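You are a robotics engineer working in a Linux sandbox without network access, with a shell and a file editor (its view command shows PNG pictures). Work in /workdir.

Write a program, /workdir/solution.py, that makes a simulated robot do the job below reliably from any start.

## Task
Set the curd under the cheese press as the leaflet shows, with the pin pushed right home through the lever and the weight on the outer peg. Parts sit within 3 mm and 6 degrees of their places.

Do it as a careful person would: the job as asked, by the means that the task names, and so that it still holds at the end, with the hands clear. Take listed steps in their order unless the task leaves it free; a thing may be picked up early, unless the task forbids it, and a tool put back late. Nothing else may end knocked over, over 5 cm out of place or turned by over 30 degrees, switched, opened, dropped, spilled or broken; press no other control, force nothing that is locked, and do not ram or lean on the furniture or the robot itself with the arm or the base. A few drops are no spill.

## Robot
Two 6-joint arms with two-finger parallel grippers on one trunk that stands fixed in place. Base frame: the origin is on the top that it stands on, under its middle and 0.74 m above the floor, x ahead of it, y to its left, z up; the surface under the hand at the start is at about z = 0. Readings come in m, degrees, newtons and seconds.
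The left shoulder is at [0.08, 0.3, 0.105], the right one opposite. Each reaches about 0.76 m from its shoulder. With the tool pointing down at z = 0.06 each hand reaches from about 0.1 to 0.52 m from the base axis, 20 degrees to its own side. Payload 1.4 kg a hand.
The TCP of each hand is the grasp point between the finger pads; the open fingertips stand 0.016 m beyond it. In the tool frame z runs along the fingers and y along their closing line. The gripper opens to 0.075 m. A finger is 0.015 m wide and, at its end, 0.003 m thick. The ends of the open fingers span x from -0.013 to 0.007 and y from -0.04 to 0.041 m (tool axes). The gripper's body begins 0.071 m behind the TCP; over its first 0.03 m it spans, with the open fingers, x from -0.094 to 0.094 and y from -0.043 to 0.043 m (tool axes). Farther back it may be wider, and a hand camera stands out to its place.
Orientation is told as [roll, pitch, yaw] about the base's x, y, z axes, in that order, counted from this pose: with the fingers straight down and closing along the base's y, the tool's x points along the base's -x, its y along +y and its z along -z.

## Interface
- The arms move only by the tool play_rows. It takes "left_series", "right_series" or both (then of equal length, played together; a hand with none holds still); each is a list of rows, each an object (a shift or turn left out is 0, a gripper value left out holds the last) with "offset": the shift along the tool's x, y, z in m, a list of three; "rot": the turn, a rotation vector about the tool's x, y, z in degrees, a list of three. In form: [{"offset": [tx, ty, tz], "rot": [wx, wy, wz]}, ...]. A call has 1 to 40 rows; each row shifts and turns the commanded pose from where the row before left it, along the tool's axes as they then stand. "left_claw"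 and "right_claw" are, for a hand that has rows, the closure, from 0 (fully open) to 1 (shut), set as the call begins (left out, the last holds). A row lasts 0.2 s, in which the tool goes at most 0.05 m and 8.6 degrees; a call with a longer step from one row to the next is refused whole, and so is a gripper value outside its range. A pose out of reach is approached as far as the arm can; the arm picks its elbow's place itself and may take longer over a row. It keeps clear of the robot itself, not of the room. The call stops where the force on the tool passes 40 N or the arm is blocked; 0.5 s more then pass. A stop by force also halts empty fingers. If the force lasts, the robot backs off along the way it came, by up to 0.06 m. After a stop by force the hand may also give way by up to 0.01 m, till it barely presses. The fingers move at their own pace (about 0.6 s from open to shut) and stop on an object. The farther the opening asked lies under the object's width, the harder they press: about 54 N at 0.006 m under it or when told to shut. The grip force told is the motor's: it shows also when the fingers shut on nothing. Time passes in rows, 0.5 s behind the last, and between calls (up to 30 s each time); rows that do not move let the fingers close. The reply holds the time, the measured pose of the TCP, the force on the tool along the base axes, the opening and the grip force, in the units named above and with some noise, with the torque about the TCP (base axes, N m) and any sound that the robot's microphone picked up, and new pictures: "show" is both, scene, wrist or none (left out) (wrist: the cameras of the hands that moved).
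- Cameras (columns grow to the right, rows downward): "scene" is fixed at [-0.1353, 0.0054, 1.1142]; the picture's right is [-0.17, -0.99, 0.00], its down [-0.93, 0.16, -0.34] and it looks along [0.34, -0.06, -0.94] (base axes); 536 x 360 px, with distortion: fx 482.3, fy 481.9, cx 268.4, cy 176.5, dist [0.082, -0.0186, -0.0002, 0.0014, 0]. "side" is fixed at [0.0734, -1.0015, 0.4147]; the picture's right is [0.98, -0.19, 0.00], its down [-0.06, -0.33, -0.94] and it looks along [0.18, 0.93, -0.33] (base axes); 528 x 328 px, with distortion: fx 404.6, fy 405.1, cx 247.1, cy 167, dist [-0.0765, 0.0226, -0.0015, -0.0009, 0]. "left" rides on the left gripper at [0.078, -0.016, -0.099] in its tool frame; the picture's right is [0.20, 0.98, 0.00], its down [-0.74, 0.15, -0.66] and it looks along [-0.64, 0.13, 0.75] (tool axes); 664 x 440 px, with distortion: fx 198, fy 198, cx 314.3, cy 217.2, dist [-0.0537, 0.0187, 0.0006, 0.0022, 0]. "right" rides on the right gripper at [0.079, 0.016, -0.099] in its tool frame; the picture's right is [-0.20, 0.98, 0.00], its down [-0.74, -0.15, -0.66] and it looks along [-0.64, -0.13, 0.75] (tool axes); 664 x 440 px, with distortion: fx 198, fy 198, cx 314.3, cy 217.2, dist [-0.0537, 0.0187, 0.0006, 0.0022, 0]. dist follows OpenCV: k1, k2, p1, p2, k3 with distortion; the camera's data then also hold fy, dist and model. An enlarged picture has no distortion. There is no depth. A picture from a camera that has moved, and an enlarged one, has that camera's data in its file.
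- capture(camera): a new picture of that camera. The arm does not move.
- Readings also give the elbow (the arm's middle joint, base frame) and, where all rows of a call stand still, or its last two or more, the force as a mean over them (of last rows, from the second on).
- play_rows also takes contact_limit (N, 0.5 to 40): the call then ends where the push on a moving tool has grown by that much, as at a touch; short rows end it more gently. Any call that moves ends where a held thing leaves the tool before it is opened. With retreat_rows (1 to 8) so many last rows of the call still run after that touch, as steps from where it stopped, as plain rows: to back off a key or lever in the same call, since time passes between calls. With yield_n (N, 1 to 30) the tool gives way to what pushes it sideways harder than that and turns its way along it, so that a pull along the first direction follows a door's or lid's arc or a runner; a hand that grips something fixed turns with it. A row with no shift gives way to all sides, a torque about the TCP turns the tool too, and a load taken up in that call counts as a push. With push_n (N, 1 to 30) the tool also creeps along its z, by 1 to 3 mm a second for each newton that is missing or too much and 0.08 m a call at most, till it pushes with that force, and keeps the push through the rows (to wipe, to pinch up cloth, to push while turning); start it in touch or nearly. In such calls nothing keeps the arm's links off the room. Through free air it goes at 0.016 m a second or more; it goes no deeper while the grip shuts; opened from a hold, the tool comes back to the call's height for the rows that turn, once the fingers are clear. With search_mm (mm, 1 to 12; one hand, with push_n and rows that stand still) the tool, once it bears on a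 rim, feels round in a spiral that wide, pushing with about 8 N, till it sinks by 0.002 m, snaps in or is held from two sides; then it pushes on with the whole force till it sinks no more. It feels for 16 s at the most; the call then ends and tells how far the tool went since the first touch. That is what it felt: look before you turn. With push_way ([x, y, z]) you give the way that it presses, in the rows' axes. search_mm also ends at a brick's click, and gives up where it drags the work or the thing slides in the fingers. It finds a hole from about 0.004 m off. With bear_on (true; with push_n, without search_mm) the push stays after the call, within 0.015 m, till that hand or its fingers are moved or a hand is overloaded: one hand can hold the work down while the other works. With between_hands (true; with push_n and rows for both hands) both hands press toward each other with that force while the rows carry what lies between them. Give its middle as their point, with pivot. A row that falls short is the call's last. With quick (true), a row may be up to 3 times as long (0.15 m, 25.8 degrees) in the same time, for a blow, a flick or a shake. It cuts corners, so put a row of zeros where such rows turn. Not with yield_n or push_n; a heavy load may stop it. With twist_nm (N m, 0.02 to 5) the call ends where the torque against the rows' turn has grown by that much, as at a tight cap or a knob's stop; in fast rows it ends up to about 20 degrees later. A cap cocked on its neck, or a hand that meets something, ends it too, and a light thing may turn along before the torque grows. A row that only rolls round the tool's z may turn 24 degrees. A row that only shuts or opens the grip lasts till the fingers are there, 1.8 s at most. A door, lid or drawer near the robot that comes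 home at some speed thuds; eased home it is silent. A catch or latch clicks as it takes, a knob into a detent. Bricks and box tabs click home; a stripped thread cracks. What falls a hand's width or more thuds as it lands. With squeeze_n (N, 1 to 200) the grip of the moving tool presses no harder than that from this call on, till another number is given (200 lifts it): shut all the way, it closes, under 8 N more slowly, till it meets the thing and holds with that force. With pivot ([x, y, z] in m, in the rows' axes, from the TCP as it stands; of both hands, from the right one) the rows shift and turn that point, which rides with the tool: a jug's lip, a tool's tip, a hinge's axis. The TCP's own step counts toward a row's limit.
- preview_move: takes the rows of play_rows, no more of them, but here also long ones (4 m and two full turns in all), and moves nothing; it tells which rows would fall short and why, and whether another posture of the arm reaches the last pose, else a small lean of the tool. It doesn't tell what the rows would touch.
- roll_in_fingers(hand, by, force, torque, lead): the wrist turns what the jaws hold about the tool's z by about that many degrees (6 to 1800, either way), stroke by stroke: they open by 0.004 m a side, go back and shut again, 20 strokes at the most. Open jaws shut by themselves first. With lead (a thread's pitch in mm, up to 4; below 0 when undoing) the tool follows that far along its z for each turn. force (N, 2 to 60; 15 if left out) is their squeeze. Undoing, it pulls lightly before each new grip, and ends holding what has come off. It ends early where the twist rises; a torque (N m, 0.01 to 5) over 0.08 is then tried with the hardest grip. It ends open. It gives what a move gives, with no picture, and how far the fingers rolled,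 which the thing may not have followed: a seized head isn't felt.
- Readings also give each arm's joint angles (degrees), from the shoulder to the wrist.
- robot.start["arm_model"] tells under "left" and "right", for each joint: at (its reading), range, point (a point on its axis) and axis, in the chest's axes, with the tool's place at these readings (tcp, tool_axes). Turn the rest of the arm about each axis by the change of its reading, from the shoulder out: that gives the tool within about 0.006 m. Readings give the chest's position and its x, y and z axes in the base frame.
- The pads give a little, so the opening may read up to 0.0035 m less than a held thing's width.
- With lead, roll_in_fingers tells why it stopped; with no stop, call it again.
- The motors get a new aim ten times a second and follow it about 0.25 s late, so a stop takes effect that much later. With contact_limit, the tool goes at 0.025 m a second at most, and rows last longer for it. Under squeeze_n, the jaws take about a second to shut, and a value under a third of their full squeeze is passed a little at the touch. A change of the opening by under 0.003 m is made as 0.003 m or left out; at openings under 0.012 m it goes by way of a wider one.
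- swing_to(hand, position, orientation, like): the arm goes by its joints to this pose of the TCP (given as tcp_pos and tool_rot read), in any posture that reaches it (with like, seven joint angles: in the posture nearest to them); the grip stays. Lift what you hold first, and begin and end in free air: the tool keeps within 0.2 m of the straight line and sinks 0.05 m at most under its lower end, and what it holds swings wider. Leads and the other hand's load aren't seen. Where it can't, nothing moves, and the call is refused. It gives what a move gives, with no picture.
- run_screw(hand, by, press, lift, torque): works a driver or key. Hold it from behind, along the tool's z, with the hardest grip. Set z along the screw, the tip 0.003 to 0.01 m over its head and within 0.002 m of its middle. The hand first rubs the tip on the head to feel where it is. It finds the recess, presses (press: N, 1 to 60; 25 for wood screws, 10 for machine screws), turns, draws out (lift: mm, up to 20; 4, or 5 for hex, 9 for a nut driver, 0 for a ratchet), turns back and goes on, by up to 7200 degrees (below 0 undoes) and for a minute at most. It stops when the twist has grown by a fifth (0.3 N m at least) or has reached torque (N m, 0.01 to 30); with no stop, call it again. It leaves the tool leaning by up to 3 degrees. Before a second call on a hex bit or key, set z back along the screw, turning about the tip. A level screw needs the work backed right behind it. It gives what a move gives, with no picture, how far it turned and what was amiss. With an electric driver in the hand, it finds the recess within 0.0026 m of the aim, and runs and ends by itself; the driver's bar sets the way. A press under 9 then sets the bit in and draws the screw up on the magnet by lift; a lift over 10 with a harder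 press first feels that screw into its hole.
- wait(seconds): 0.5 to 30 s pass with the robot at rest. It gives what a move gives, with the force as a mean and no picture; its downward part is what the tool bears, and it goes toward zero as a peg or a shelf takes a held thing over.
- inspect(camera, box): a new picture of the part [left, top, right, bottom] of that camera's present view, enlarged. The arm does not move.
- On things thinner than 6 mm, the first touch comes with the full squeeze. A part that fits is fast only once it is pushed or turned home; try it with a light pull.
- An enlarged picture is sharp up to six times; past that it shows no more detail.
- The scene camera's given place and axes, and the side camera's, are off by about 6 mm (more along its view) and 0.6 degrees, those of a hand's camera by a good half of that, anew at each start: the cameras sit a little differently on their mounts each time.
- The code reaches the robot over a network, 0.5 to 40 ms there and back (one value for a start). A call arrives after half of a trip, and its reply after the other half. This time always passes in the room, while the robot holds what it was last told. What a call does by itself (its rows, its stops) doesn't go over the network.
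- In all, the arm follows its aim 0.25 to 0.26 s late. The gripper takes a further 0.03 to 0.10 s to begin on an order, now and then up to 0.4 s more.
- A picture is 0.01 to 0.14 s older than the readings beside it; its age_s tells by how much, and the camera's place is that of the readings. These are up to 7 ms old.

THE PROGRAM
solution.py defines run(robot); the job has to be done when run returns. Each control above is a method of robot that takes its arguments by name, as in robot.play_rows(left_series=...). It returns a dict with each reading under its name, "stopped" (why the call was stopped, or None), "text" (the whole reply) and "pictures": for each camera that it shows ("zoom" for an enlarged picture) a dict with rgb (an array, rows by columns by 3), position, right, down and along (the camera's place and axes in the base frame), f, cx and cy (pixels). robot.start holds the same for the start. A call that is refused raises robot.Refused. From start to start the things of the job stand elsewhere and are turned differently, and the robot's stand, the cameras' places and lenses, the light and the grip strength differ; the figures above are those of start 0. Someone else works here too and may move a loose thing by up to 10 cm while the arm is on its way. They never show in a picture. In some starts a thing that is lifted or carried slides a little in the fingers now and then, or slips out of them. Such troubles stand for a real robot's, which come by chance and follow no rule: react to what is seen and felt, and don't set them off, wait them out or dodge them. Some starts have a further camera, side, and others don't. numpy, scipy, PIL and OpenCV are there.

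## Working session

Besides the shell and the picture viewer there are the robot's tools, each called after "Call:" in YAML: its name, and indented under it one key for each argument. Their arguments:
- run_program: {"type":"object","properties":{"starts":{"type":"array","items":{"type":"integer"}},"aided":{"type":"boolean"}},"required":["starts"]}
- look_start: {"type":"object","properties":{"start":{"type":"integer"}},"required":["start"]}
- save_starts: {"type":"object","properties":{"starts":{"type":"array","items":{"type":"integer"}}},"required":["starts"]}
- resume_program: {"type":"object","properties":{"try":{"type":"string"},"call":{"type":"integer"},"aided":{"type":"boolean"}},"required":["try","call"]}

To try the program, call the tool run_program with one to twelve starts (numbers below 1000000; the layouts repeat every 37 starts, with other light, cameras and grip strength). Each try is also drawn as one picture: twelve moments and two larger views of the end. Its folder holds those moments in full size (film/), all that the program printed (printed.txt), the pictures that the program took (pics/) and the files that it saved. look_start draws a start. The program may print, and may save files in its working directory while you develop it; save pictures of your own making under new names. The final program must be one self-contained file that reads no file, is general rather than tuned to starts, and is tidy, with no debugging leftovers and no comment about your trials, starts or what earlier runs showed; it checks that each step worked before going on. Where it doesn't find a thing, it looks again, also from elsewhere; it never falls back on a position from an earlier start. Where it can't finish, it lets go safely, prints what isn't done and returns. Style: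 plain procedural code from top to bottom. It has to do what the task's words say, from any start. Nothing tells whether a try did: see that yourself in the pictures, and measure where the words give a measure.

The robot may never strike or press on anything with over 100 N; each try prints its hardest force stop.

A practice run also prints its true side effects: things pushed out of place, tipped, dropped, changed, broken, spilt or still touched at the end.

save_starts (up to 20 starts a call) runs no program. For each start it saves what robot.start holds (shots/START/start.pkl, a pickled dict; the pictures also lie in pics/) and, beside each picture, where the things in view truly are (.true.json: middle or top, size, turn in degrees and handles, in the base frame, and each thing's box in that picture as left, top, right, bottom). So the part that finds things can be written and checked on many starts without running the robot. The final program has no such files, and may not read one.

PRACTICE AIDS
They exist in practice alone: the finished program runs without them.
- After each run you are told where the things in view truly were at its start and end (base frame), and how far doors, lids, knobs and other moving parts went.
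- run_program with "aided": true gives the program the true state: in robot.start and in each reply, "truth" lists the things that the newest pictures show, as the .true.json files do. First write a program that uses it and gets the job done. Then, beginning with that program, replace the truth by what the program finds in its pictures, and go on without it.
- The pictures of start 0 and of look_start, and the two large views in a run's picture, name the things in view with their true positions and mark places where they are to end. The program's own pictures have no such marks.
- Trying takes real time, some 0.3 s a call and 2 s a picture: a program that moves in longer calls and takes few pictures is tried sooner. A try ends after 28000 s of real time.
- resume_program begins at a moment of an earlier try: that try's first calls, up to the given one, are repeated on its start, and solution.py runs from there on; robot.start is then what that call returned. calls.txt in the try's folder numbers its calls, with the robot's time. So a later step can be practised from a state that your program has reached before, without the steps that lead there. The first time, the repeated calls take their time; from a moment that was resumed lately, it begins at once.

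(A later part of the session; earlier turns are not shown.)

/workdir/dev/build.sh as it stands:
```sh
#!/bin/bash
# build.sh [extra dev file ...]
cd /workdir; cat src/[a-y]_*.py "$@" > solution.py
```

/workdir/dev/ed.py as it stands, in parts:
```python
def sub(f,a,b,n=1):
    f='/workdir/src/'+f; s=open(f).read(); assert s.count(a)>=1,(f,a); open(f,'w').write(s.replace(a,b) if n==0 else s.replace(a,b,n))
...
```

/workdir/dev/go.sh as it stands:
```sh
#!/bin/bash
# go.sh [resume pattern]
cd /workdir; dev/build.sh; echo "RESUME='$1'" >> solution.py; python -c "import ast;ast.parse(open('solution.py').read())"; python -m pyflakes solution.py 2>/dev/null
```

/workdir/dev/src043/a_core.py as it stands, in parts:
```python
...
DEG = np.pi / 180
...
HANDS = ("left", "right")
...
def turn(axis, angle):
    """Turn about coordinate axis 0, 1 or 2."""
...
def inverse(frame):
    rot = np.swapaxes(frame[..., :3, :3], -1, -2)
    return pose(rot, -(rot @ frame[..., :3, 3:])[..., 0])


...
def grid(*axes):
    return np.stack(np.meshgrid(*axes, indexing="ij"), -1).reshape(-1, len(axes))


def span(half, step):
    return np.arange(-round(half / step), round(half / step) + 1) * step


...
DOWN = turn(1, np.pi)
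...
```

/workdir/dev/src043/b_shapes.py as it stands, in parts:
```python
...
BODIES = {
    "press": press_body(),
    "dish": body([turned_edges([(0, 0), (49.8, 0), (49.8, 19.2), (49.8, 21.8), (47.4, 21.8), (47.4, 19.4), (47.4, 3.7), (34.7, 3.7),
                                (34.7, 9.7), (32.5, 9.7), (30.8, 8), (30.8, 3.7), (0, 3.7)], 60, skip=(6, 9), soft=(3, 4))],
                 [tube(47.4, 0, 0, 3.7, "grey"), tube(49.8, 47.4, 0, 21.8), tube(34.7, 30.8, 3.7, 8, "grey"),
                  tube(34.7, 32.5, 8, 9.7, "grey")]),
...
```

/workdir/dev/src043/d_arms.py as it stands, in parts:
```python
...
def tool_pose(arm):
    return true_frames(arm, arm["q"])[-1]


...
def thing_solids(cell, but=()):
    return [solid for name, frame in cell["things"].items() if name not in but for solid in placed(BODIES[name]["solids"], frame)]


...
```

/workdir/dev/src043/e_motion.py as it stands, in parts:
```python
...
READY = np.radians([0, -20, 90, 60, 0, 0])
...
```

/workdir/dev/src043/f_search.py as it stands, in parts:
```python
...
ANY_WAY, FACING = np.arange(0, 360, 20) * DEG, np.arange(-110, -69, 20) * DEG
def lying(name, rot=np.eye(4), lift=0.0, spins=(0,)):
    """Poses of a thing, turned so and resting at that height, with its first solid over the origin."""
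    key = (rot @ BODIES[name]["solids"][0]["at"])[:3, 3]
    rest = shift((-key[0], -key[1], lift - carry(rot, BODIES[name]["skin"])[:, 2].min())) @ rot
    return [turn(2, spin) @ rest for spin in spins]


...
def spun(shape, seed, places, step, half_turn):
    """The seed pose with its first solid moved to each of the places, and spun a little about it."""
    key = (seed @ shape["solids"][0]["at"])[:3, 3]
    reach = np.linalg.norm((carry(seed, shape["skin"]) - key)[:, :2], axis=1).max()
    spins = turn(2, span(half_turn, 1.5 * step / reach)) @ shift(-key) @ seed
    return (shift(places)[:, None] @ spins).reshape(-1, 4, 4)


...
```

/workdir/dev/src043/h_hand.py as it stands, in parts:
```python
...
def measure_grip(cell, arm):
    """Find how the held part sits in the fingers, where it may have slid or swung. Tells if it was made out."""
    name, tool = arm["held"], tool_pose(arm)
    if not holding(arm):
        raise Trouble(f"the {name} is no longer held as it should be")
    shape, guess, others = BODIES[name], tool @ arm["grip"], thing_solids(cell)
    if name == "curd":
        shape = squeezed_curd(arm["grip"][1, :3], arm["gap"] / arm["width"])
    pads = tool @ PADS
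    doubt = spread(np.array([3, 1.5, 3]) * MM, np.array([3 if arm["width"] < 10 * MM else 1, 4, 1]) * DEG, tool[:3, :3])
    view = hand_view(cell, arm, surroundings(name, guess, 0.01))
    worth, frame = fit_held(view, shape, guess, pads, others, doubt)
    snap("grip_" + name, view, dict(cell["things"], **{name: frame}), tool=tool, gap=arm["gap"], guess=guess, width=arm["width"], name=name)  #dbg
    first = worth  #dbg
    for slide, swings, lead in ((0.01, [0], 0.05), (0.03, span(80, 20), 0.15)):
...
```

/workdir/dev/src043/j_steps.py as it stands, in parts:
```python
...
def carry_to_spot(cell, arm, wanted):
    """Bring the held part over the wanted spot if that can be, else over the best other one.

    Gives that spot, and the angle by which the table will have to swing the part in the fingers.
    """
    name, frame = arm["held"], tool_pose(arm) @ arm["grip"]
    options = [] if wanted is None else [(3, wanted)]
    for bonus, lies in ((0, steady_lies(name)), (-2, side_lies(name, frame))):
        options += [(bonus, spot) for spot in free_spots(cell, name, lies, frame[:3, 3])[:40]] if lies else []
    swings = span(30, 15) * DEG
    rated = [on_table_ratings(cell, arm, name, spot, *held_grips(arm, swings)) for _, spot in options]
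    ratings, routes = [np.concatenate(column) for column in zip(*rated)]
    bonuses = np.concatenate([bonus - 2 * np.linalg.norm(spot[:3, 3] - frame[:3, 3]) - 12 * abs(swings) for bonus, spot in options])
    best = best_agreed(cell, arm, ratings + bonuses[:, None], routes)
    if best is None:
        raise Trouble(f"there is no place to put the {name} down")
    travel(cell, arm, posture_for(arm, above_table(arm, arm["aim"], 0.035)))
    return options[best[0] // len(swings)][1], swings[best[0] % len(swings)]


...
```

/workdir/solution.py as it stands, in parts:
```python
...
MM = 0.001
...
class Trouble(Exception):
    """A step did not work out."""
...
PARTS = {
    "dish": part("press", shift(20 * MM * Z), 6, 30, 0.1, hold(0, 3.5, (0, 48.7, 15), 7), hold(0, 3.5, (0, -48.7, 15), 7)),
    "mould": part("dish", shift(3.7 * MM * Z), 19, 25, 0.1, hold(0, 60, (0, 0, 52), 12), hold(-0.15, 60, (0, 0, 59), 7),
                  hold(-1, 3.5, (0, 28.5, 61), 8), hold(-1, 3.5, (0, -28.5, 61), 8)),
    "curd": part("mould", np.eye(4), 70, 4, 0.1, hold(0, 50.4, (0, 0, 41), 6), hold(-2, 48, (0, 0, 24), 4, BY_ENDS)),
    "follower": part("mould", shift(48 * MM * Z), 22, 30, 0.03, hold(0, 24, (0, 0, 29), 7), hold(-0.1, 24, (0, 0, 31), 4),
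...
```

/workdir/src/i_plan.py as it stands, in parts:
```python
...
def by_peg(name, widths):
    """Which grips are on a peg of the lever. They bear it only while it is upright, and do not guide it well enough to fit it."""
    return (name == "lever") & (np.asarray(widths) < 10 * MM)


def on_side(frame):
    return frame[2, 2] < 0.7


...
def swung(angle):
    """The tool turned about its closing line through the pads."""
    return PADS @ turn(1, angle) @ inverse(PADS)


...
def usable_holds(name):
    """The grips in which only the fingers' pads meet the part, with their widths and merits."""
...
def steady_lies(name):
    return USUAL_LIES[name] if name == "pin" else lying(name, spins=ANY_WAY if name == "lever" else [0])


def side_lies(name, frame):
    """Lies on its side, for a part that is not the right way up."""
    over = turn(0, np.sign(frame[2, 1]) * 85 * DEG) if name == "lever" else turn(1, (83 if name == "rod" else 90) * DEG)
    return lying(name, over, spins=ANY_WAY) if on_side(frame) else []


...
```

```bash
cd /workdir; for r in 045_start62 046_start65; do echo == $r; grep -v "^\[v\|settle\|^feel" runs/$r/log.txt | sed -n '1,/===== pin/p' | cut -c1-160; done
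```

```text
== 045_start62
===== lever
choose pin [-inf 4.06] 5.56 right None
choose weight [-inf 5.87] 7.37 right None
choose lever [-inf 1.42] 2.92 right None
checkpoint 272 lever
look lever 0.76 [ 1.3  0.1 -2.2 -0.7  1.  -0.7] [ 499.8 -367.3   12. ]
plan right 0.82 259 [ -4.  22. 104.  32.   2. -66.] vetoes 0
look lever 0.78 [-2.5  1.7  2.   0.5 -0.1  0.7] [ 498.5 -366.2   13.1]
plan right 0.97 259 [ -4.  22. 104.  32.   2. -67.] vetoes 0
look lever 0.82 [ 0.3 -0.8  1.   0.  -0.3 -0. ] [ 498.7 -366.9   13.8]
plan right 1.93 159 [ -6.  23. 106.  28.   1. 111.] vetoes 0
look lever 0.87 [ 0.3 -0.2  1.7  0.7 -0.3  0.1] [ 499.2 -367.2   14.1]
plan right 2.73 159 [ -6.  23. 106.  28.   0. 111.] vetoes 0
look lever 0.71 [0.1 0.5 1.  0.5 0.3 0. ] [ 499.4 -366.8   14.6]
plan right 2.93 159 [ -6.  23. 106.  29.  -0. 111.] vetoes 0
closed lever 0.0214 [ 1.3 -0.8 -1.  -0.1  0.2 -0.3]
grip lever 0.71 0.71 [ 0.8  0.7  1.9  0.5 -2.7 -0.1] 0.0214
plan right 2.32 0 [ 76.  12. 148. -70.  65.  91.] vetoes 0
grip lever 0.68 0.68 [ 0.   0.2  0.1  0.4 -1.  -0.1] 0.0214
press 0.5 [-0.9  0.6  0.7 -0.1  0.   0.2]
grip lever 0.7 0.68 [ 0.  -0.   0.2  0.4 -0.2  0.1] 0.0214
grip lever 0.63 0.66 [-0.  -0.  -0.1  0.1  0.1  0.3] 0.0214
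inside lever [5.7 4.3 1.5]
press 0.76 [-1.8  2.1 -0.2  0.1  0.2  0.2]
grip lever 0.64 0.66 [-0.1 -0.   0.2  0.2  0.2  0.2] 0.0214
grip lever 0.64 0.67 [-0.  -0.   0.3  0.2 -0.6  0.1] 0.0214
inside lever [-0.3  3.1  0.6]
grip lever 0.6 0.6 [-0.   0.1  0.  -0.  -0.4  0.1] 0.0214
inside lever [1.1 1.2 1.3]
press 0.84 [ 0.4  0.3  0.9  0.1  0.  -0. ]
placed lever True 0.93 [ 0.4  0.4 -0.7  0.4  0.2  0.1]
seated lever [-0.7  0.6  0.4]
===== pin
== 046_start65
===== lever
choose pin [-inf 5.19] 7.69 right None
choose weight [-inf 5.85] 8.35 right None
choose lever [-inf 1.46] 3.96 right None
checkpoint 279 lever
look lever 0.84 [-1.9  2.6  2.1 -1.7  0.6 -0.6] [ 513.4 -341.2   16.9]
plan right 3.9 159 [ -9.  30.  94.  44. -15.  65.] vetoes 0
look lever 0.85 [ 0.5 -2.3  1.9  1.6  0.8  0.7] [ 515.1 -343.2   15.5]
plan right 3.9 159 [-10.  31.  92.  45. -17.  64.] vetoes 0
look lever 0.62 [ 0.4  0.3 -1.5 -0.1 -0.9 -0. ] [ 515.4 -342.9   14.8]
plan right 3.6 159 [-10.  31.  94.  44. -17.  64.] vetoes 0
closed lever 0.0214 [-1.1  0.6  1.1  0.2  0.1  0.1]
grip lever 0.64 0.66 [-0.8  0.6  1.6  0.2 -2.  -0.1] 0.0214
plan right 2.32 0 [ 75.  12. 147. -68.  63.  90.] vetoes 0
grip lever 0.56 0.57 [-0.2  0.   0.4  0.1 -0.2  0. ] 0.0214
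press 0.61 [-0.8  1.4 -1.   0.   0.1  0.2]
grip lever 0.67 0.66 [-0.1 -0.1 -0.   0.3 -1.1 -0.3] 0.0214
grip lever 0.66 0.69 [-0.1  0.1  0.1  0.2 -0.4 -0. ] 0.0214
inside lever [0.  5.1 0.8]
grip lever 0.46 0.47 [ 2.   0.1  0.2 -0.  -0.   0.2] 0.0214
inside lever [-1.1  1.2  1.1]
press 0.86 [-0.1 -0.4 -0.3  0.2  0.1 -0.2]
placed lever True 0.66 [ 0.2  1.1 -1.3  0.6 -0.5  0.9]
seated lever [-1.3  1.1  1.2]
===== pin
```

```bash
cd /workdir; dev/go.sh '041_start62/cp272* 041_start65/cp279*'; cat >> solution.py <<'E'
_h=PARTS["lever"]["holds"]; _h[2][abs(_h[1]-22*MM)<MM]-=6; _h[2][_h[1]>24*MM]+=2
E
```

```text
(no output)
```

Call:
resume_program:
  try: "041_start65"
  call: 279

```text
start 65: the program ran to its end; ended at 525 s after 145 calls; force stops 0; side effects: none; picture: runs/047_start65/film.png
truly, at the start (base frame, m): whey dish middle [0.427, 0.168, 0.011], turned 39.0 degrees; cheese mould middle [0.24, 0.224, 0.035], turned 23.0 degrees; cheese curd middle [0.058, 0.143, 0.024], turned -53.0 degrees; wooden follower middle [0.479, -0.164, 0.018], turned -81.0 degrees; push rod middle [0.172, -0.111, 0.022], turned 142.0 degrees; press lever middle [0.516, -0.343, 0.014], turned -75.0 degrees; pivot pin middle [0.329, -0.165, 0.01], turned -135.0 degrees; iron weight middle [0.337, -0.338, 0.023], turned -93.0 degrees; pin rest middle [0.35, -0.225, 0.014], turned -90.0 degrees; lever rest middle [0.449, -0.368, 0.007], turned -60.0 degrees; curd slate middle [0.275, 0.345, 0.004], turned -90.0 degrees; rod rest middle [0.255, -0.315, 0.01], turned -90.0 degrees; ripening cheese middle [0.65, -0.365, 0.034], turned -90.0 degrees; ripening cheese middle [0.65, -0.44, 0.034], turned -90.0 degrees; ripening slats middle [0.65, -0.44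, 0.007], turned -90.0 degrees; ripening cheese middle [0.65, -0.515, 0.034], turned -90.0 degrees
truly, at the end (base frame, m): whey dish middle [0.3, 0.016, 0.031], turned -66.0 degrees; cheese mould middle [0.301, 0.016, 0.059], turned 8.0 degrees; wooden follower middle [0.3, 0.015, 0.09], turned -22.0 degrees; push rod middle [0.3, 0.015, 0.116], turned 158.0 degrees; press lever middle [0.3, -0.003, 0.158], turned -90.0 degrees; pivot pin middle [0.292, 0.105, 0.15], turned 90.0 degrees; iron weight middle [0.301, -0.106, 0.182], turned -48.0 degrees
The curd is under the press.
```

Call:
resume_program:
  try: "041_start62"
  call: 272

```text
start 62: the program ran to its end; ended at 549 s after 166 calls; force stops 0; side effects: none; picture: runs/048_start62/film.png
truly, at the start (base frame, m): whey dish middle [0.137, 0.126, 0.011], turned -113.0 degrees; cheese mould middle [0.449, 0.046, 0.035], turned 61.0 degrees; cheese curd middle [0.409, 0.266, 0.028], turned 179.0 degrees; wooden follower middle [0.204, -0.169, 0.018], turned 10.0 degrees; push rod middle [0.339, -0.21, 0.022], turned -144.0 degrees; press lever middle [0.499, -0.367, 0.014], turned -120.0 degrees; pivot pin middle [0.395, -0.134, 0.01], turned -1.0 degrees; iron weight middle [0.363, -0.406, 0.023], turned 176.0 degrees; lever rest middle [0.436, -0.302, 0.007], turned -89.0 degrees; curd slate middle [0.4, 0.204, 0.004], turned -125.0 degrees; pin rest middle [0.45, -0.161, 0.014], turned -120.0 degrees; rod rest middle [0.255, -0.315, 0.01], turned -90.0 degrees; ripening cheese middle [0.65, -0.365, 0.034], turned -90.0 degrees; ripening cheese middle [0.65, -0.44, 0.034], turned -90.0 degrees; ripening slats middle [0.65, -0.44, 0.007], turned -90.0 degrees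; leaflet middle [0.637, 0.073, 0.133], turned -95.0 degrees
truly, at the end (base frame, m): whey dish middle [0.301, 0.016, 0.031], turned -113.0 degrees; cheese mould middle [0.301, 0.017, 0.059], turned 89.0 degrees; wooden follower middle [0.3, 0.018, 0.088], turned -5.0 degrees; push rod middle [0.3, 0.018, 0.114], turned -96.0 degrees; press lever middle [0.295, -0.018, 0.156], turned -92.0 degrees; pivot pin middle [0.395, -0.134, 0.01], turned -1.0 degrees; iron weight middle [0.363, -0.406, 0.023], turned 176.0 degrees
Trouble: the lever does not go in
Trouble: there is no place to put the lever down
Trouble: there is no place to put the lever down
Trouble: there is no place to put the lever down
Trouble: there is no place to put the lever down
Trouble: there is no place to put the lever down
Trouble: there is no place to put the lever down
Trouble: there is no place to put the lever down
Trouble: there is no place to put the lever down
Trouble: there is no place to put the lever down
Trouble: there is no place to put the lever down
Trouble: there is no place to put the lever down
Trouble: there is no place to put the lever down
Trouble: there is no place to put the lever down
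Trouble: there is no place to put the lever down
Trouble: there is no place to put the lever down
Trouble: there is no place to put the lever down
Not done: lever, pin, weight
```

```bash
cd /workdir; for r in 048_start62; do echo == $r; cat runs/$r/log.txt | sed -n '1,140p' | cut -c1-170; done; echo; grep -v "^\[v\|settle\|^feel" runs/047_start65/log.txt | sed -n '1,/===== pin/p' | cut -c1-160
```

```text
== 048_start62
===== lever
choose pin [-inf 4.06] 5.56 right None
choose weight [-inf 5.87] 7.37 right None
choose lever [-inf 3.42] 4.92 right None
checkpoint 272 lever
look lever 0.74 [ 0.9 -0.1 -2.5 -0.6  1.2 -0.7] [ 499.5 -367.5   11.6]
[v001_look_lever]
plan right 1.57 512 [-12.  37.  78.  60. -17. -71.] vetoes 0
look lever 0.76 [-2.7  2.5  3.5  0.1 -0.5  0.7] [ 498.1 -365.6   14.5]
[v002_look_lever]
plan right 4.05 512 [-11.  37.  79.  60. -17. -72.] vetoes 0
settle [-0.58 -0.28  1.05 -0.13  0.02  0.05] 2
look lever 0.82 [ 1.8 -0.3  0.1  0.2  0.4 -0.3] [ 499.4 -365.7   14.5]
[v003_look_lever]
plan right 4.03 512 [-11.  37.  78.  61. -17. -72.] vetoes 0
settle [ 0.14 -0.05 -0.76 -0.15  0.04 -0.07] 2
feel [ 0.6  1.1 -0.6 -0.3 -0.1 -0.1] [ 2.2 -2.   1.5]
closed lever 0.0239 [ 1.1  1.3 -0.1 -0.3 -0.1 -0.1]
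[v004_grip_lever]
grip lever 0.79 0.79 [ 0.6  0.9  0.5  0.2 -0.1 -0.2] 0.0239
plan right 2.53 0 [ 75.  -9. 136.  -6.  50. -57.] vetoes 0
[v005_grip_lever]
[v006_gripw_lever]
grip lever 0.23 0.54 [ 9.6 -0.7 -2.9  0.3 17.9  0.4] 0.0214
plan right 2.56 0 [ 70. -18. 148. -21.  29. -67.] vetoes 0
[v007_grip_lever]
[v008_gripw_lever]
grip lever 0.61 0.61 [-0.8  0.1  0.7  0.1  0.1 -0.1] 0.0211
press 0.69 [ 1.  -0.8 -0.6 -0.1  0.  -0.2]
[v009_press]
[v010_grip_lever]
[v011_gripw_lever]
grip lever 0.64 0.6 [ 0.2  0.  -0.2 -0.  -0.1 -0. ] 0.0211
settle [ 0.01 -0.17  0.33 -0.02 -0.01 -0.07] 2
feel [-0.3 -1.8 -6.1 -1.6  0.3  0.4] [-0.4  0.3  3.4]
feel [-0.8 -1.5 -5.  -1.7  0.2  0.3] [0.2 3.3 4.1]
[v012_grip_lever]
[v013_gripw_lever]
grip lever 0.65 0.62 [-0.1 -0.1 -0.   0.1 -0.5  0.2] 0.0211
inside lever [9.6 2.4 2.1]
press 0.7 [-1.3 -0.7 -0.4 -0.1 -0.   0.2]
[v014_press]
[v015_grip_lever]
[v016_gripw_lever]
grip lever 0.61 0.56 [-1.2 -0.   0.9  0.2 -0.2  0. ] 0.0211
settle [ 0.65  1.38  2.15  0.89 -0.05 -0.05] 4
feel [-0.6  0.5 -3.9 -0.7  0.3  0.7] [-2.7 -5.   4.9]
feel [-1.4  0.4 -3.  -1.   0.2  0.4] [-1.3 -6.3  3.8]
[v017_grip_lever]
[v018_gripw_lever]
grip lever 0.41 0.61 [ 5.7 -0.  -4.3  0.1 -4.3  0. ] 0.0211
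inside lever [ 8.5 13.   4.4]
press 0.27 [-1.7  0.   0.4  0.   0.1  0.3]
[v019_press]
[v020_grip_lever]
[v021_gripw_lever]
grip lever 0.65 0.6 [ 0.1 -0.1  0.2  0.2 -0.2 -0. ] 0.0211
settle [ 0.49  0.37  1.09  0.71 -0.28  0.12] 4
feel [-0.5 -0.9 -6.1 -1.5  0.2  0.3] [-1.   0.7  4.5]
feel [-0.8 -1.9 -3.7 -2.   0.4  0.5] [-3.  -4.6  2.3]
feel [-0.8 -2.  -3.8 -1.7  0.2  0.1] [0.1 2.6 1.5]
[v022_grip_lever]
[v023_gripw_lever]
grip lever 0.55 0.55 [-0.1 -0.2  0.3  0.3 -0.6  0.2] 0.0211
inside lever [8.6 1.8 2.3]
press 0.77 [-1.7 -1.1 -0.4 -0.2 -0.   0.2]
[v024_press]
[v025_grip_lever]
[v026_gripw_lever]
grip lever 0.58 0.58 [-0.1 -0.1  0.3  0.3 -0.1 -0. ] 0.0211
settle [-0.03  1.25  1.41  0.5  -0.06  0.19] 4
feel [-0.8 -0.3 -4.8 -1.4  0.2  0.4] [-1.3 -1.7  5.4]
feel [-1.  -0.8 -3.5 -1.5  0.3  0.3] [1.1 3.1 5.9]
[v027_grip_lever]
[v028_gripw_lever]
grip lever 0.46 0.43 [-0.9 -0.2 -1.2  0.4 -0.7  0.5] 0.0214
inside lever [8.9 3.1 2.3]
press 0.77 [-2.2 -0.8 -0.5 -0.2 -0.   0.3]
[v029_press]
[v030_grip_lever]
[v031_gripw_lever]
grip lever 0.63 0.62 [-1.5 -0.1  1.9  0.5 -1.1 -0.2] 0.0214
settle [ 0.56  0.52  1.84  0.43 -0.19 -0.16] 4
feel [-0.8  0.7 -4.5 -1.1  0.4  0.6] [-1.7 -4.1  4.2]
feel [-1.3  0.1 -2.8 -1.   0.4  0.6] [ 0.  -1.2  6.5]
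feel [-1.7 -0.3 -2.2 -0.8  0.5  0.4] [-0.6 -4.8  5. ]
[v032_grip_lever]
[v033_gripw_lever]
grip lever 0.33 0.56 [-7.  -0.4 10.3 -0.1 -8.7 -0. ] 0.0214
inside lever [ 8.6 10.4  8.6]
press 0.76 [-2.9  0.2 -0.1 -0.   0.1  0.4]
[v034_press]
[v035_grip_lever]
[v036_gripw_lever]
grip lever 0.58 0.57 [-1.2 -0.1  1.1 -0.4  0.3  0.1] 0.0214
plan right 2.54 0 [ 76. -11. 137.  -3.  48. -57.] vetoes 0
[v037_grip_lever]
[v038_gripw_lever]
grip lever 0.55 0.57 [ 0.3 -0.  -1.  -0.5  0.3 -0.6] 0.0211
press 0.69 [ 0.5 -0.6 -0.4 -0.1 -0.  -0.2]
[v039_press]
[v040_grip_lever]
[v041_gripw_lever]
grip lever 0.52 0.53 [ 0.3 -0.  -0.9 -0.4  0.3 -0.1] 0.0211
settle [-0.35  0.69 -0.6  -0.06  0.15  0.17] 4
feel [ 0.1 -0.8 -3.9 -1.8  0.3  0.6] [-0.5 -0.6  4.3]
feel [ 0.1 -1.3 -3.7 -1.7  0.3  0.5] [0.  0.3 3.2]
[v042_grip_lever]
[v043_gripw_lever]
grip lever 0.53 0.53 [-0.1 -0.1  0.  -0.3  0.1  0. ] 0.0211
inside lever [7.3 2.8 1.7]
TROUBLE the lever does not go in 
TROUBLE there is no place to put the lever down 
TROUBLE there is no place to put the lever down 
TROUBLE there is no place to put the lever down 
TROUBLE there is no place to put the lever down 
TROUBLE there is no place to put the lever down 
TROUBLE there is no place to put the lever down 
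TROUBLE there is no place to put the lever down 
TROUBLE there is no place to put the lever down 
TROUBLE there is no place to put the lever down 
TROUBLE there is no place to put the lever down 
TROUBLE there is no place to put the lever down 
TROUBLE there is no place to put the lever down 
TROUBLE there is no place to put the lever down 
TROUBLE there is no place to put the lever down 
TROUBLE there is no place to put the lever down 
TROUBLE there is no place to put the lever down 
feel [  -9.1   -3.6 -150.   -13.3    5.     5.5] [ 1.  -2.3 -0.9]
feel [  -9.9   -3.9 -143.5  -16.9    7.6    7.3] [-0.6 -3.   0.9]
feel [ -12.4   -6.1 -135.   -22.3    9.5    8.6] [-0.5 -0.6  0.9]
TEXT 437 play_rows ["right hand out of reach, approached as far as the arm can: row 7 (row 7: the arm can't take that pose from this posture; short by 0.022 m and 3.0 deg
END ['dish', 'mould', 'curd', 'follower', 'rod']

===== lever
choose pin [-inf 5.19] 7.69 right None
choose weight [-inf 5.85] 8.35 right None
choose lever [-inf 3.46] 5.96 right None
checkpoint 279 lever
look lever 0.82 [-1.3 -0.2  1.8 -0.5  1.5  0.1] [ 515.5 -343.6   13.8]
plan right 3.47 515 [   2.   44.   70.   69.   10. -105.] vetoes 0
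look lever 0.76 [-0.5 -0.  -0.7 -0.1 -1.5 -0.1] [ 514.8 -343.7   14.2]
plan right 3.81 515 [   2.   42.   73.   66.   11. -105.] vetoes 0
look lever 0.77 [ 0.7 -0.6  2.   0.6  0.1 -0.1] [ 515.4 -344.3   15.2]
plan right 3.92 515 [   2.   42.   73.   67.   10. -105.] vetoes 0
closed lever 0.0239 [ 0.9 -0.9  0.9 -0.2 -0.4 -0.3]
grip lever 0.74 0.73 [-0.8  1.   0.   0.3 -0.1  0.9] 0.0239
plan right 2.44 0 [ 76.  20.  97.  54.  67. -16.] vetoes 0
grip lever 0.72 0.7 [-0.3 -0.3  1.   0.4  0.7  0.1] 0.0239
press 0.86 [-2.1  1.  -0.7  0.   0.2  0.2]
grip lever 0.69 0.71 [ 0.1 -0.  -0.1  0.3 -0.   0. ] 0.0239
grip lever 0.75 0.73 [ 0.2 -0.1  0.3  0.3  0.9 -0.1] 0.0239
inside lever [-1.   4.6  1. ]
grip lever 0.73 0.76 [-0.  -0.1  0.3  0.2  0.4  0. ] 0.0239
inside lever [-1.   3.   1.4]
press 0.87 [ 0.8  0.3  0.6  0.2 -0.1 -0.3]
placed lever True 0.7 [-0.3  3.  -2.6 -0.3 -0.6 -1.5]
seated lever [-2.6  3.   1.7]
===== pin
```

View /workdir/runs/048_start62/film.png

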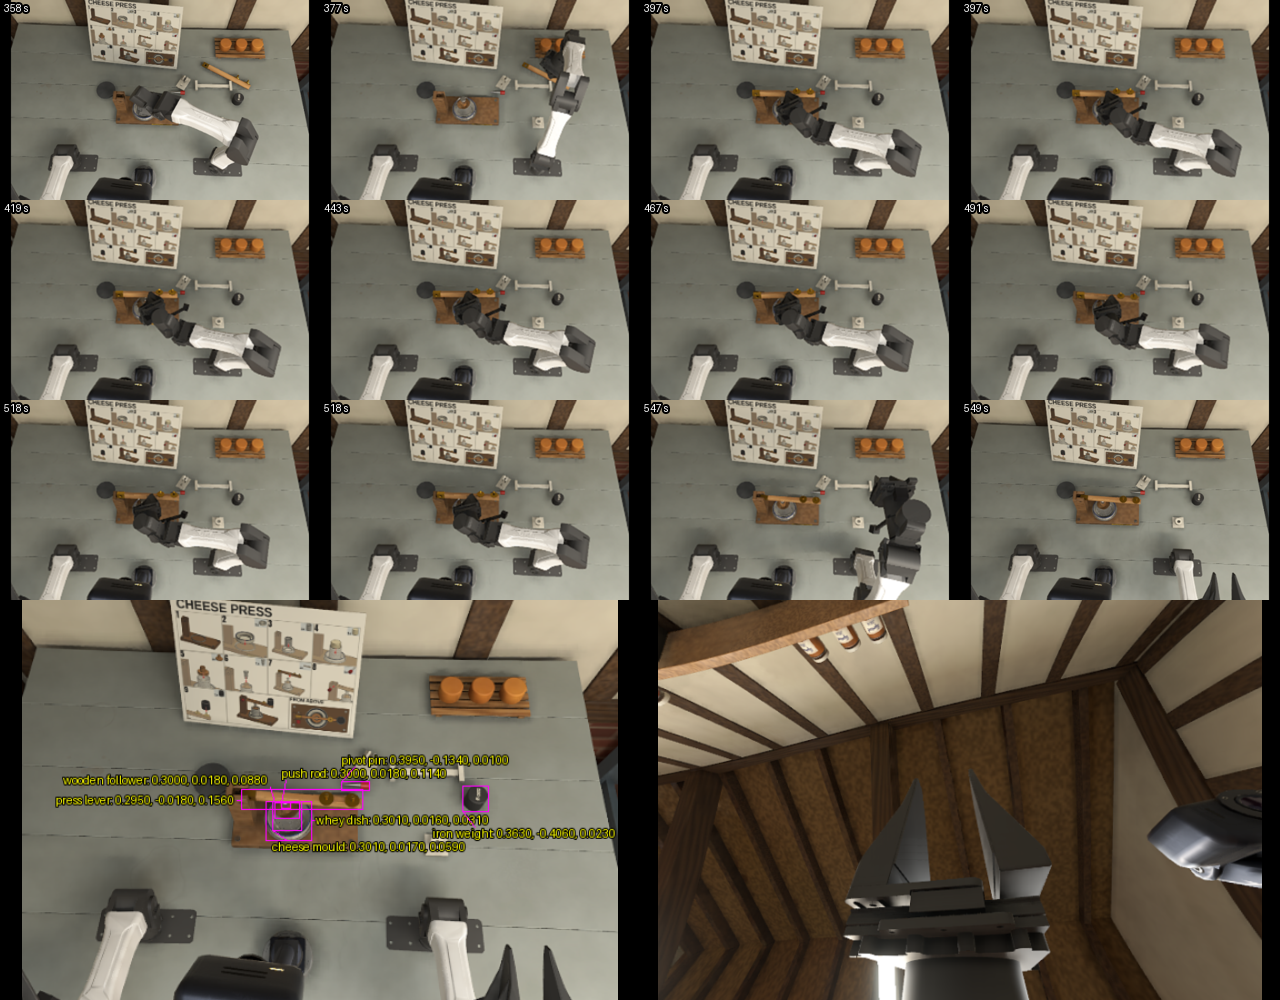

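```bash
cd /workdir; cat src/f_search.py; grep -n "side_lies\|by_peg" src/*.py
```

```text
# ---------------------------------------------------------------- finding things in a view

# Ranges of brightness, red over green and green over blue, as logarithms relative to the bare table.
COLOURS = {"wood": ((-1.6, 0.14, 0.14), (0.6, 0.42, 0.5)), "brass": ((-1.5, 0.05, 0.45), (0.8, 0.5, 1.8)),
           "orange": ((-1, 0.35, 0.42), (0.4, 0.6, 0.8)), "red": ((-1.5, 0.5, -0.25), (0.4, 2, 0.3)),
           "cream": ((0, -0.1, 0.03), (1.4, 0.1, 0.16)), "white": ((0.15, -0.14, -0.14), (1.4, 0.08, 0.08)),
           "grey": ((-2.5, -0.1, -0.12), (1.2, 0.12, 0.1)), "black": ((-3, -0.12, -0.14), (-0.25, 0.12, 0.08))}
TABLE, PLACE_STEP = np.array([(-0.02, -0.95), (0.7, 0.95)]), 0.0035
ANY_WAY, FACING = np.arange(0, 360, 20) * DEG, np.arange(-110, -69, 20) * DEG


def lying(name, rot=np.eye(4), lift=0.0, spins=(0,)):
    """Poses of a thing, turned so and resting at that height, with its first solid over the origin."""
    key = (rot @ BODIES[name]["solids"][0]["at"])[:3, 3]
    rest = shift((-key[0], -key[1], lift - carry(rot, BODIES[name]["skin"])[:, 2].min())) @ rot
    return [turn(2, spin) @ rest for spin in spins]


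USUAL_LIES = {name: lying(name) for name in ("dish", "mould", "follower", "rod", "weight", "slate")}
USUAL_LIES.update({name: lying(name, spins=FACING) for name in ("press", "leaflet", "cheeses")})
USUAL_LIES.update({name: lying(name, spins=ANY_WAY) for name in ("lever rest", "pin rest")})
USUAL_LIES["rod rest"] = lying("rod rest", spins=ANY_WAY[:5])
USUAL_LIES["curd"] = lying("curd") + lying("curd", lift=7 * MM) + lying("curd", turn(1, 13 * DEG), spins=ANY_WAY[::3])
USUAL_LIES["pin"] = lying("pin", turn(1, 90 * DEG), spins=ANY_WAY)
USUAL_LIES["lever"] = lying("lever", lift=14 * MM, spins=ANY_WAY)
ODD_LIES = {
    "dish": lying("dish", turn(1, 11 * DEG), spins=ANY_WAY[::2]),
    "mould": lying("mould", turn(1, 90 * DEG), spins=ANY_WAY[:9]),
    "curd": lying("curd", turn(1, 90 * DEG), spins=ANY_WAY[:9]),
    "follower": lying("follower", DOWN) + sum([lying("follower", turn(1, tilt * DEG), spins=ANY_WAY) for tilt in (20, 90, 120)], []),
    "rod": lying("rod", DOWN) + lying("rod", lift=6 * MM) + lying("rod", turn(1, 83 * DEG), spins=ANY_WAY),
    "lever": sum([lying("lever", turn(*how), spins=ANY_WAY)
                  for how in ((0, 0), (0, 70 * DEG), (0, -70 * DEG), (0, 90 * DEG), (0, -90 * DEG), (1, 5 * DEG), (1, -5 * DEG))], []),
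    "pin": lying("pin") + lying("pin", turn(1, 98 * DEG), spins=ANY_WAY) + lying("pin", turn(1, 90 * DEG), 13 * MM, ANY_WAY),
    "weight": lying("weight", DOWN) + lying("weight", turn(1, 90 * DEG), spins=ANY_WAY),
}
LEANING_LIES = {name: sum([lying(name, turn(1, tilt * DEG), spins=ANY_WAY if tilt % 180 else [0]) for tilt in range(0, most + 1, 10)], [])
                for name, most in dict(dish=50, mould=90, curd=90, follower=180, rod=180, pin=150, weight=180).items()}
LEANING_LIES["lever"] = sum([lying("lever", turn(1, pitch) @ turn(0, roll), spins=ANY_WAY)
                             for pitch, roll in grid(span(8, 4), span(70, 35)) * DEG], [])
FOUND, SURE = 0.38, 0.55


def table_colour(view, others):
    height, width = view["rgb"].shape[:2]
    pixel = grid(np.linspace(5, width - 5, 30), np.linspace(5, height - 5, 20))
    eye, rays = view["at"][:3, 3], rays_through(view, pixel)
    points = eye - rays * eye[2] / np.minimum(rays[:, 2:], -1e-3)
    bare = in_picture(view, pixel) & (abs(points[:, :2] - (0.3, 0)) < (0.4, 0.65)).all(1) & in_sight(eye, points, others + view["hiders"])
    return np.median(sample(view["log"], pixel[bare] if bare.sum() > 10 else pixel), axis=0)


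def toned(view, reference):
    """The view with its colours told relative to the bare table's."""
    tone = cv2.GaussianBlur(view["log"], (0, 0), 1.2)
    tone -= reference
    return dict(view, tone=cv2.transform(tone, np.array([[1 / 3, 1 / 3, 1 / 3], [1, -1, 0], [0, 1, -1]])))


def colour_mask(view, colour):
    if colour not in view["cache"]:
        view["cache"][colour] = cv2.inRange(view["tone"], *COLOURS[colour])
    return view["cache"][colour]


def colour_match(view, shape, frame, others):
    """The share of a shape's visible surface that has its colours, and the share of the shape that is in view."""
    eye, skin, others = view["at"][:3, 3], carry(frame, shape["skin"]), others + view["hiders"]
    corners = pixels(view, skin)
    shown = in_picture(view, corners) & in_sight(eye, skin + 2 * MM * unit(eye - skin), others)
    pixel = grid(*np.linspace(corners.min(0).clip(0), np.minimum(corners.max(0), view["rgb"].shape[1::-1]), 36).T)
    rays = rays_through(view, pixel)
    depths = np.array([ray_depth(solid, eye, rays, 0.5 * MM) for solid in placed(shape["solids"], frame)])
    hit = np.isfinite(depths.min(0)) & in_picture(view, pixel)
    hit[hit] = in_sight(eye, eye + rays[hit] * (depths.min(0)[hit, None] - 2 * MM), others)
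    right = np.concatenate([sample(colour_mask(view, solid["colour"]), pixel[hit & (depths.argmin(0) == k)])
                            for k, solid in enumerate(shape["solids"]) if solid["colour"]])
    return right.sum() / 255 / max(len(right), 1), shown.mean()


def scan(view, shape, seed, frames, others, blur):
    """How well the shape's edges match the view at each of the poses near the seed."""
    points, _, normal, weight = outline(view, shape, seed, others)
    if len(points) < 8:
        return np.zeros(len(frames))
    few = np.linspace(0, len(points) - 1, min(len(points), 70)).round().astype(int)
    sizes, local, total = pixel_sizes(view, points[few]), carry(inverse(seed), points), np.zeros(len(frames))
    for size in np.unique(sizes):
        band = few[sizes == size]
        for batch in batches(len(frames), 1000):
            total[batch] += edge_match(view, pixels(view, carry(frames[batch], local[band])), normal[band], blur / size) @ weight[band]
    return total / max(weight[few].sum(), 20)


def spun(shape, seed, places, step, half_turn):
    """The seed pose with its first solid moved to each of the places, and spun a little about it."""
    key = (seed @ shape["solids"][0]["at"])[:3, 3]
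    reach = np.linalg.norm((carry(seed, shape["skin"]) - key)[:, :2], axis=1).max()
    spins = turn(2, span(half_turn, 1.5 * step / reach)) @ shift(-key) @ seed
    return (shift(places)[:, None] @ spins).reshape(-1, 4, 4)


def depths_over(solids, places, height, way, inset=0.0):
    """How far it is to the nearest solid, straight up or down from this height over each place."""
    starts, depths = np.pad(places, ((0, 0), (0, 1)), constant_values=height), np.full(len(places), np.inf)
    for solid in solids:
        near = np.linalg.norm(places - solid["at"][:2, 3], axis=1) < solid["size"] - inset
        depths[near] = np.minimum(depths[near], ray_depth(solid, starts[near], way, inset) - inset)
    return depths


def relief(solids):
    """The height of the things on the table, as an image with a pixel for each step of the search."""
    columns, rows = np.ceil((TABLE[1] - TABLE[0]) / PLACE_STEP).astype(int)
    places = grid(range(rows), range(columns))[:, ::-1] * PLACE_STEP + TABLE[0]
    return (0.12 - depths_over(solids, places, 0.12, -Z, -MM)).clip(0).reshape(rows, columns).astype(np.float32)


def height_at(ground, places):
    return sample(ground, (places - TABLE[0]) / PLACE_STEP)


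def perches(name, lie, places, ground):
    """The places, with heights, at which a part that lies so is borne at both its ends."""
    skin = carry(lie, BODIES[name]["skin"])
    below = grid(*[np.arange(low, high, PLACE_STEP) for low, high in zip(skin.min(0)[:2], skin.max(0)[:2])])
    underside = depths_over(placed(BODIES[name]["solids"], lie), below, 0, Z)
    ahead = (below - middle_of(name, lie)[:2]) @ (lie[:3, 0] if name == "lever" else np.cross(lie[:3, 1], Z))[:2]
    lifts = []
    for half in (ahead > 0, ahead <= 0):
        half &= np.isfinite(underside)
        lifts.append(np.concatenate([(height_at(ground, some[:, None] + below[half]) - underside[half]).max(1)
                                     for some in np.array_split(places, 1 + len(places) // 2000)]))
    lift = np.maximum(*lifts)
    return np.c_[places, lift][(abs(lifts[0] - lifts[1]) < 4 * MM) & (lift < 0.1)]


def backdrop(view, points, others):
    """A discount for points that show against a known thing, whose edges may deceive."""
    eye = view["at"][:3, 3]
    behind = eye + (points - eye) * (eye[2] - MM) / np.maximum(eye[2] - points[:, 2:], 0.02)
    return np.where(in_sight(eye, behind, others + view["hiders"]), 1, 0.7)


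def candidates(view, name, lies, places, others, step, ground):
    """The best-matching poses, spread over the places, where the thing's colour shows."""
    shape, eye = BODIES[name], view["at"][:3, 3]
    key_solid = shape["solids"][0]
    mask = cv2.blur(colour_mask(view, key_solid["colour"]), (9, 9))
    found, free = [], {}
    for lie in lies:
        height = round((lie @ key_solid["at"])[2, 3], 3)
        if height not in free or ground is not None:
            keys = height * Z + (np.pad(places, ((0, 0), (0, 1))) if ground is None else perches(name, lie, places, ground))
            keys = keys[(sample(mask, pixels(view, keys)) > 100) & in_picture(view, pixels(view, keys))]
            keys = keys[in_sight(eye, keys, others + view["hiders"], -2 * MM)]
            free[height] = keys, backdrop(view, keys, others)
        keys, discount = free[height]
        patches = keys // (0.2 * eye[2]) @ (1, 100, 10000)
        for patch in np.unique(patches):
            here = patches == patch
            seed = shift(np.r_[keys[here, :2].mean(0), keys[here, 2].max() - height]) @ lie
            frames = spun(shape, seed, keys[here], step, 9 * DEG * (len(lies) > 1))
            scores = scan(view, shape, seed, frames, others, 0.7 * step).reshape(here.sum(), -1) * discount[here, None]
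            found.append((scores.max(), frames[scores.argmax()].copy()))
    found.sort(key=lambda item: -item[0])
    return [frame for _, frame in found[:40 + len(lies) // 4] if not overlaps(name, frame, others)][:8 + len(lies) // 8]


def merit(view, name, frame, others, share):
    """How sure it is that the thing lies so, from 0 to 1."""
    shape = BODIES[name]
    colours, shown = colour_match(view, shape, frame, others)
    edges = scan(view, shape, frame, frame[None], others, MM)[0]
    discount = backdrop(view, carry(frame, shape["skin"]), others).mean()
    return (share + max(edges, 0)) / 2 * min(1, 0.2 + 1.3 * colours) * min(1, 0.3 + 0.9 * shown) * discount


def overlaps(name, frame, others):
    """Whether a thing would be partly inside another."""
    skin = carry(frame, BODIES[name]["skin"])
    near = [solid for solid in others if distance_to(solid, frame[:3, 3]) < 2 * BODIES[name]["size"]]
    depth = np.min([distance_to(solid, skin) for solid in near] + [np.ones(len(skin))], axis=0)
    return depth.min() < -6 * MM or (depth < -0.5 * MM).mean() > 0.15


def search(view, name, lies, places, others, step=PLACE_STEP, ground=None):
    """Search for a thing that lies in one of these ways at one of the places, on the table or the given ground.

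    Gives the best find's merit and pose.
    """
    shape, best, leeway = BODIES[name], (0, None), 1 if ground is None else 2.5
    for frame in candidates(view, name, lies, places, others, step, ground):
        key = (frame @ shape["solids"][0]["at"])[:3, 3]
        frames = spun(shape, frame, key + grid(span(2 * step, step / 3), span(2 * step, step / 3), [0]), step / 3, 2 * step / shape["size"])
        frame = frames[scan(view, shape, frame, frames, others, step / 4).argmax()]
        prior = frame, spread(np.array([5, 5, 1.5 * leeway]) * MM, np.array([2 * leeway, 2 * leeway, 5]) * DEG)
        frame, _, share = fit_pose(shape, frame, view, others, prior, (2, 1.5, 1) + (1, 1) * (ground is not None))
        best = max(best, (merit(view, name, frame, others, share), frame), key=lambda item: item[0])
    return best


def search_any_way(view, name, places, others):
    """Search for a thing as it usually lies; failing that, as it may lie after a fall, and then on other things or against them."""
    best = search(view, name, USUAL_LIES[name], places, others)
    if name in ODD_LIES and best[0] < SURE:
        worth, frame = search(view, name, ODD_LIES[name], places, others)
        best = max(best, (0.9 * worth, frame), key=lambda find: find[0])
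    if name in ODD_LIES and best[0] < 0.5:
        ground, mask = relief(others), colour_mask(view, BODIES[name]["solids"][0]["colour"])
        uneven = height_at(cv2.dilate(ground, np.ones((1 + 2 * int(BODIES[name]["size"] / PLACE_STEP),) * 2)), places) > 0
        coloured = np.any([sample(mask, pixels(view, np.pad(places, ((0, 0), (0, 1))) + z * Z))
                           for z in np.arange(0.01, 0.12, 0.01)], axis=0)
        worth, frame = search(view, name, LEANING_LIES[name], places[uneven & coloured], others, ground=ground)
        say("  leaning", name, round(best[0], 2), round(0.9 * worth, 2))  #dbg
        best = max(best, (0.9 * worth, frame), key=lambda find: find[0])
    return best


def refit(view, name, frame, others):
    """Fit a thing anew that is about where it was thought to be. Gives its merit, its pose and the share of its edges found."""
    shape, tilts = BODIES[name], span(1, 1) * 4 * MM / BODIES[name]["size"]
    turns = grid([0], span(6, 2) * DEG, span(4, 2) * DEG) if name == "lever" else grid(tilts, tilts, [0])
    turned = frame @ shift(shape["middle"]) @ twist(np.pad(turns, ((0, 0), (3, 0)))) @ shift(-shape["middle"])
    starts, fits = [frame], []
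    for height in span(0.014, 0.007):
        frames = shift(grid(span(0.012, 0.002), span(0.012, 0.002), [height]))[:, None] @ turned
        above = carry(turned, shape["skin"])[..., 2].min(1) + height > -5 * MM
        if above.any():
            scores = scan(view, shape, frame, frames[:, above].reshape(-1, 4, 4), others, 1.5 * MM).reshape(len(frames), -1)
            starts.append(frames[:, above].reshape(-1, 4, 4)[(scores - 0.2 * abs(turns[above]).sum(1)).argmax()])
    for start in starts:
        prior = start, spread_at(start, start @ shift(shape["middle"]), spread((4 * MM, 4 * MM, 3 * MM), 3 * DEG))
        fitted, _, share = fit_pose(shape, start, view, others, prior, (4, 3, 2, 1.5, 1, 0.7))
        fits.append((merit(view, name, fitted, others, share) * (1 if start is frame else 0.95), fitted, share))
    return max(fits, key=lambda fit: fit[0])


src/i_plan.py:57:def by_peg(name, widths):
src/i_plan.py:136:        routes[by_peg(name, widths), 0, 1] = stood_up(frame) @ grips[by_peg(name, widths)]
src/i_plan.py:143:    return np.where(by_peg(name, widths) & (spot is not None and on_side(spot)), -np.inf, 0)
src/i_plan.py:161:    able = (lowest[..., 2, 2] < 0.3) & ((short < 0.75 * entry) & ~by_peg(name, widths))[:, None]
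src/i_plan.py:226:def side_lies(name, frame):
src/i_plan.py:249:    for lies, count, cost in ((steady_lies(name), 90, 0), (side_lies(name, frame), 40, 2)):
src/j_steps.py:55:    if by_peg(name, arm["width"]):
src/j_steps.py:90:    for bonus, lies in ((0, steady_lies(name)), (-2, side_lies(name, frame))):
```

```bash
cd /workdir/dev; python - <<'E'
from ed import *
sub('i_plan.py','''def on_side(frame):''','''def by_corners(name, widths):
    """Which grips are across the corners of the lever's bar. It may roll in them, so they only serve to lay it elsewhere."""
    return (name == "lever") & (np.asarray(widths) > 24 * MM)


def on_side(frame):''')
sub('i_plan.py','((short < 0.75 * entry) & ~by_peg(name, widths))','((short < 0.75 * entry) & ~by_peg(name, widths) & ~by_corners(name, widths))')
sub('h_hand.py','''    shape, guess, others = BODIES[name], tool @ arm["grip"], thing_solids(cell)
    if name == "curd":''','''    if by_corners(name, arm["width"]) and arm["gap"] < 22.3 * MM:  # it has rolled flat between the pads
        arm.update(grip=arm["grip"] @ turn(0, -np.arctan(arm["grip"][1, 1] / arm["grip"][1, 2])), width=22 * MM)
    shape, guess, others = BODIES[name], tool @ arm["grip"], thing_solids(cell)
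    if name == "curd":''')
sub('j_steps.py','''    name, frame = arm["held"], tool_pose(arm) @ arm["grip"]
    options = [] if wanted is None else [(3, wanted)]
    for bonus, lies in ((0, steady_lies(name)), (-2, side_lies(name, frame))):
''','''    name, frame, hanging = arm["held"], tool_pose(arm) @ arm["grip"], DOWN @ arm["grip"]
    options = [] if wanted is None else [(3, wanted)]
    for bonus, lies in ((0, steady_lies(name)), (-3, side_lies(name, hanging)), (-10, lying(name, hanging, spins=ANY_WAY))):
''')
sub('f_search.py','''        frames = spun(shape, frame, key + grid(span(2 * step, step / 3), span(2 * step, step / 3), [0]), step / 3, 2 * step / shape["size"])
''','''        around = span(2 * step, step / 3)
        frames = spun(shape, frame, key + grid(around, around, [0]), step / 3, 2 * step / shape["size"])
''')
E
cat > t_down.py <<'E'
# can every usable hold (also after a swing) be put down from above the seat?
from load import *
import load, copy
cell0=pickle.load(open(sys.argv[1],'rb'))
load.say=lambda *a:None
load.robot_agrees=lambda *a:True
load.travel=lambda *a:None
load.stand_up=lambda *a:None
r=np.random.default_rng(1)
for name in PARTS:
    g,w,m=usable_holds(name); res=[]; t0=time.time()
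    for k in r.choice(len(g),14):
        cell=copy.deepcopy(cell0); arm=cell['arms'][HANDS[r.integers(2)]]
        cell['things'].pop(name,None)
        sw=r.normal(0,15)*DEG
        arm.update(held=name,grip=swung(sw)@inverse(g[k]),width=w[k],gap=w[k],q=READY,shunned=[])
        try:
            spot,swing=load.carry_to_spot(cell,arm,None); res.append(f"{round(np.degrees(np.arccos(spot[2,2].clip(-1,1))))}/{round(swing/DEG)}")
        except Trouble: res.append(f'NONE(w{w[k]*1000:.0f} tilt{np.degrees(np.arccos(-g[k][2,2])):.0f} sw{sw/DEG:.0f})')
    print(name,*res,'%.1fs'%((time.time()-t0)/14),flush=True)
E
export OMP_NUM_THREADS=1 OPENBLAS_NUM_THREADS=1; python t_down.py /workdir/runs/041_start62/cp272_lever.pkl
```

```text
dish 0/0 0/0 0/0 0/0 0/0 0/0 0/0 0/0 0/0 0/0 0/0 90/0 0/0 0/0 4.3s
mould 0/0 0/0 90/0 0/0 90/-30 90/0 0/0 90/0 90/-30 0/0 175/0 90/0 90/0 0/0 3.2s
curd 0/0 90/0 90/0 90/0 90/0 90/0 0/0 90/-15 90/0 0/0 90/0 173/0 90/0 90/0 3.1s
follower 90/0 90/0 90/0 0/0 0/0 90/0 90/0 0/0 0/0 0/0 0/0 0/0 90/0 90/0 4.0s
rod 83/0 167/0 83/0 83/0 83/0 83/0 83/0 0/0 0/0 0/0 83/0 83/0 164/0 0/-15 3.5s
lever 85/0 0/0 163/0 73/-15 85/-30 85/-30 90/-30 158/0 0/0 85/0 85/0 85/0 0/15 85/30 2.0s
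pin 8/0 90/0 90/0 90/0 90/0 6/0 21/0 90/0 90/0 90/0 90/0 90/0 174/0 90/0 3.3s
weight 90/0 90/0 90/0 90/0 0/0 90/0 0/0 90/0 90/0 90/0 90/0 90/0 90/-15 90/0 3.1s
```

```bash
cd /workdir; dev/go.sh '041_start62/cp272*'; sed -i 's/ \& ~by_corners(name, widths))\[:, None\]/)[:, None]/' solution.py; grep -n "able = (lowest" solution.py; cat >> solution.py <<'E'
_h=PARTS["lever"]["holds"]; _h[2][abs(_h[1]-22*MM)<MM]-=6; _h[2][_h[1]>24*MM]+=2
_slide=slide_in; _n=[0]
def slide_in(cell,arm,name,*a):
    if name=='lever' and not _n[0]:
        _n[0]=1; _h[2][abs(_h[1]-22*MM)<MM]+=6; _h[2][_h[1]>24*MM]-=6; raise Trouble('test: put it down again')
    return _slide(cell,arm,name,*a)
E
```

```text
1783:    able = (lowest[..., 2, 2] < 0.3) & ((short < 0.75 * entry) & ~by_peg(name, widths))[:, None]
```

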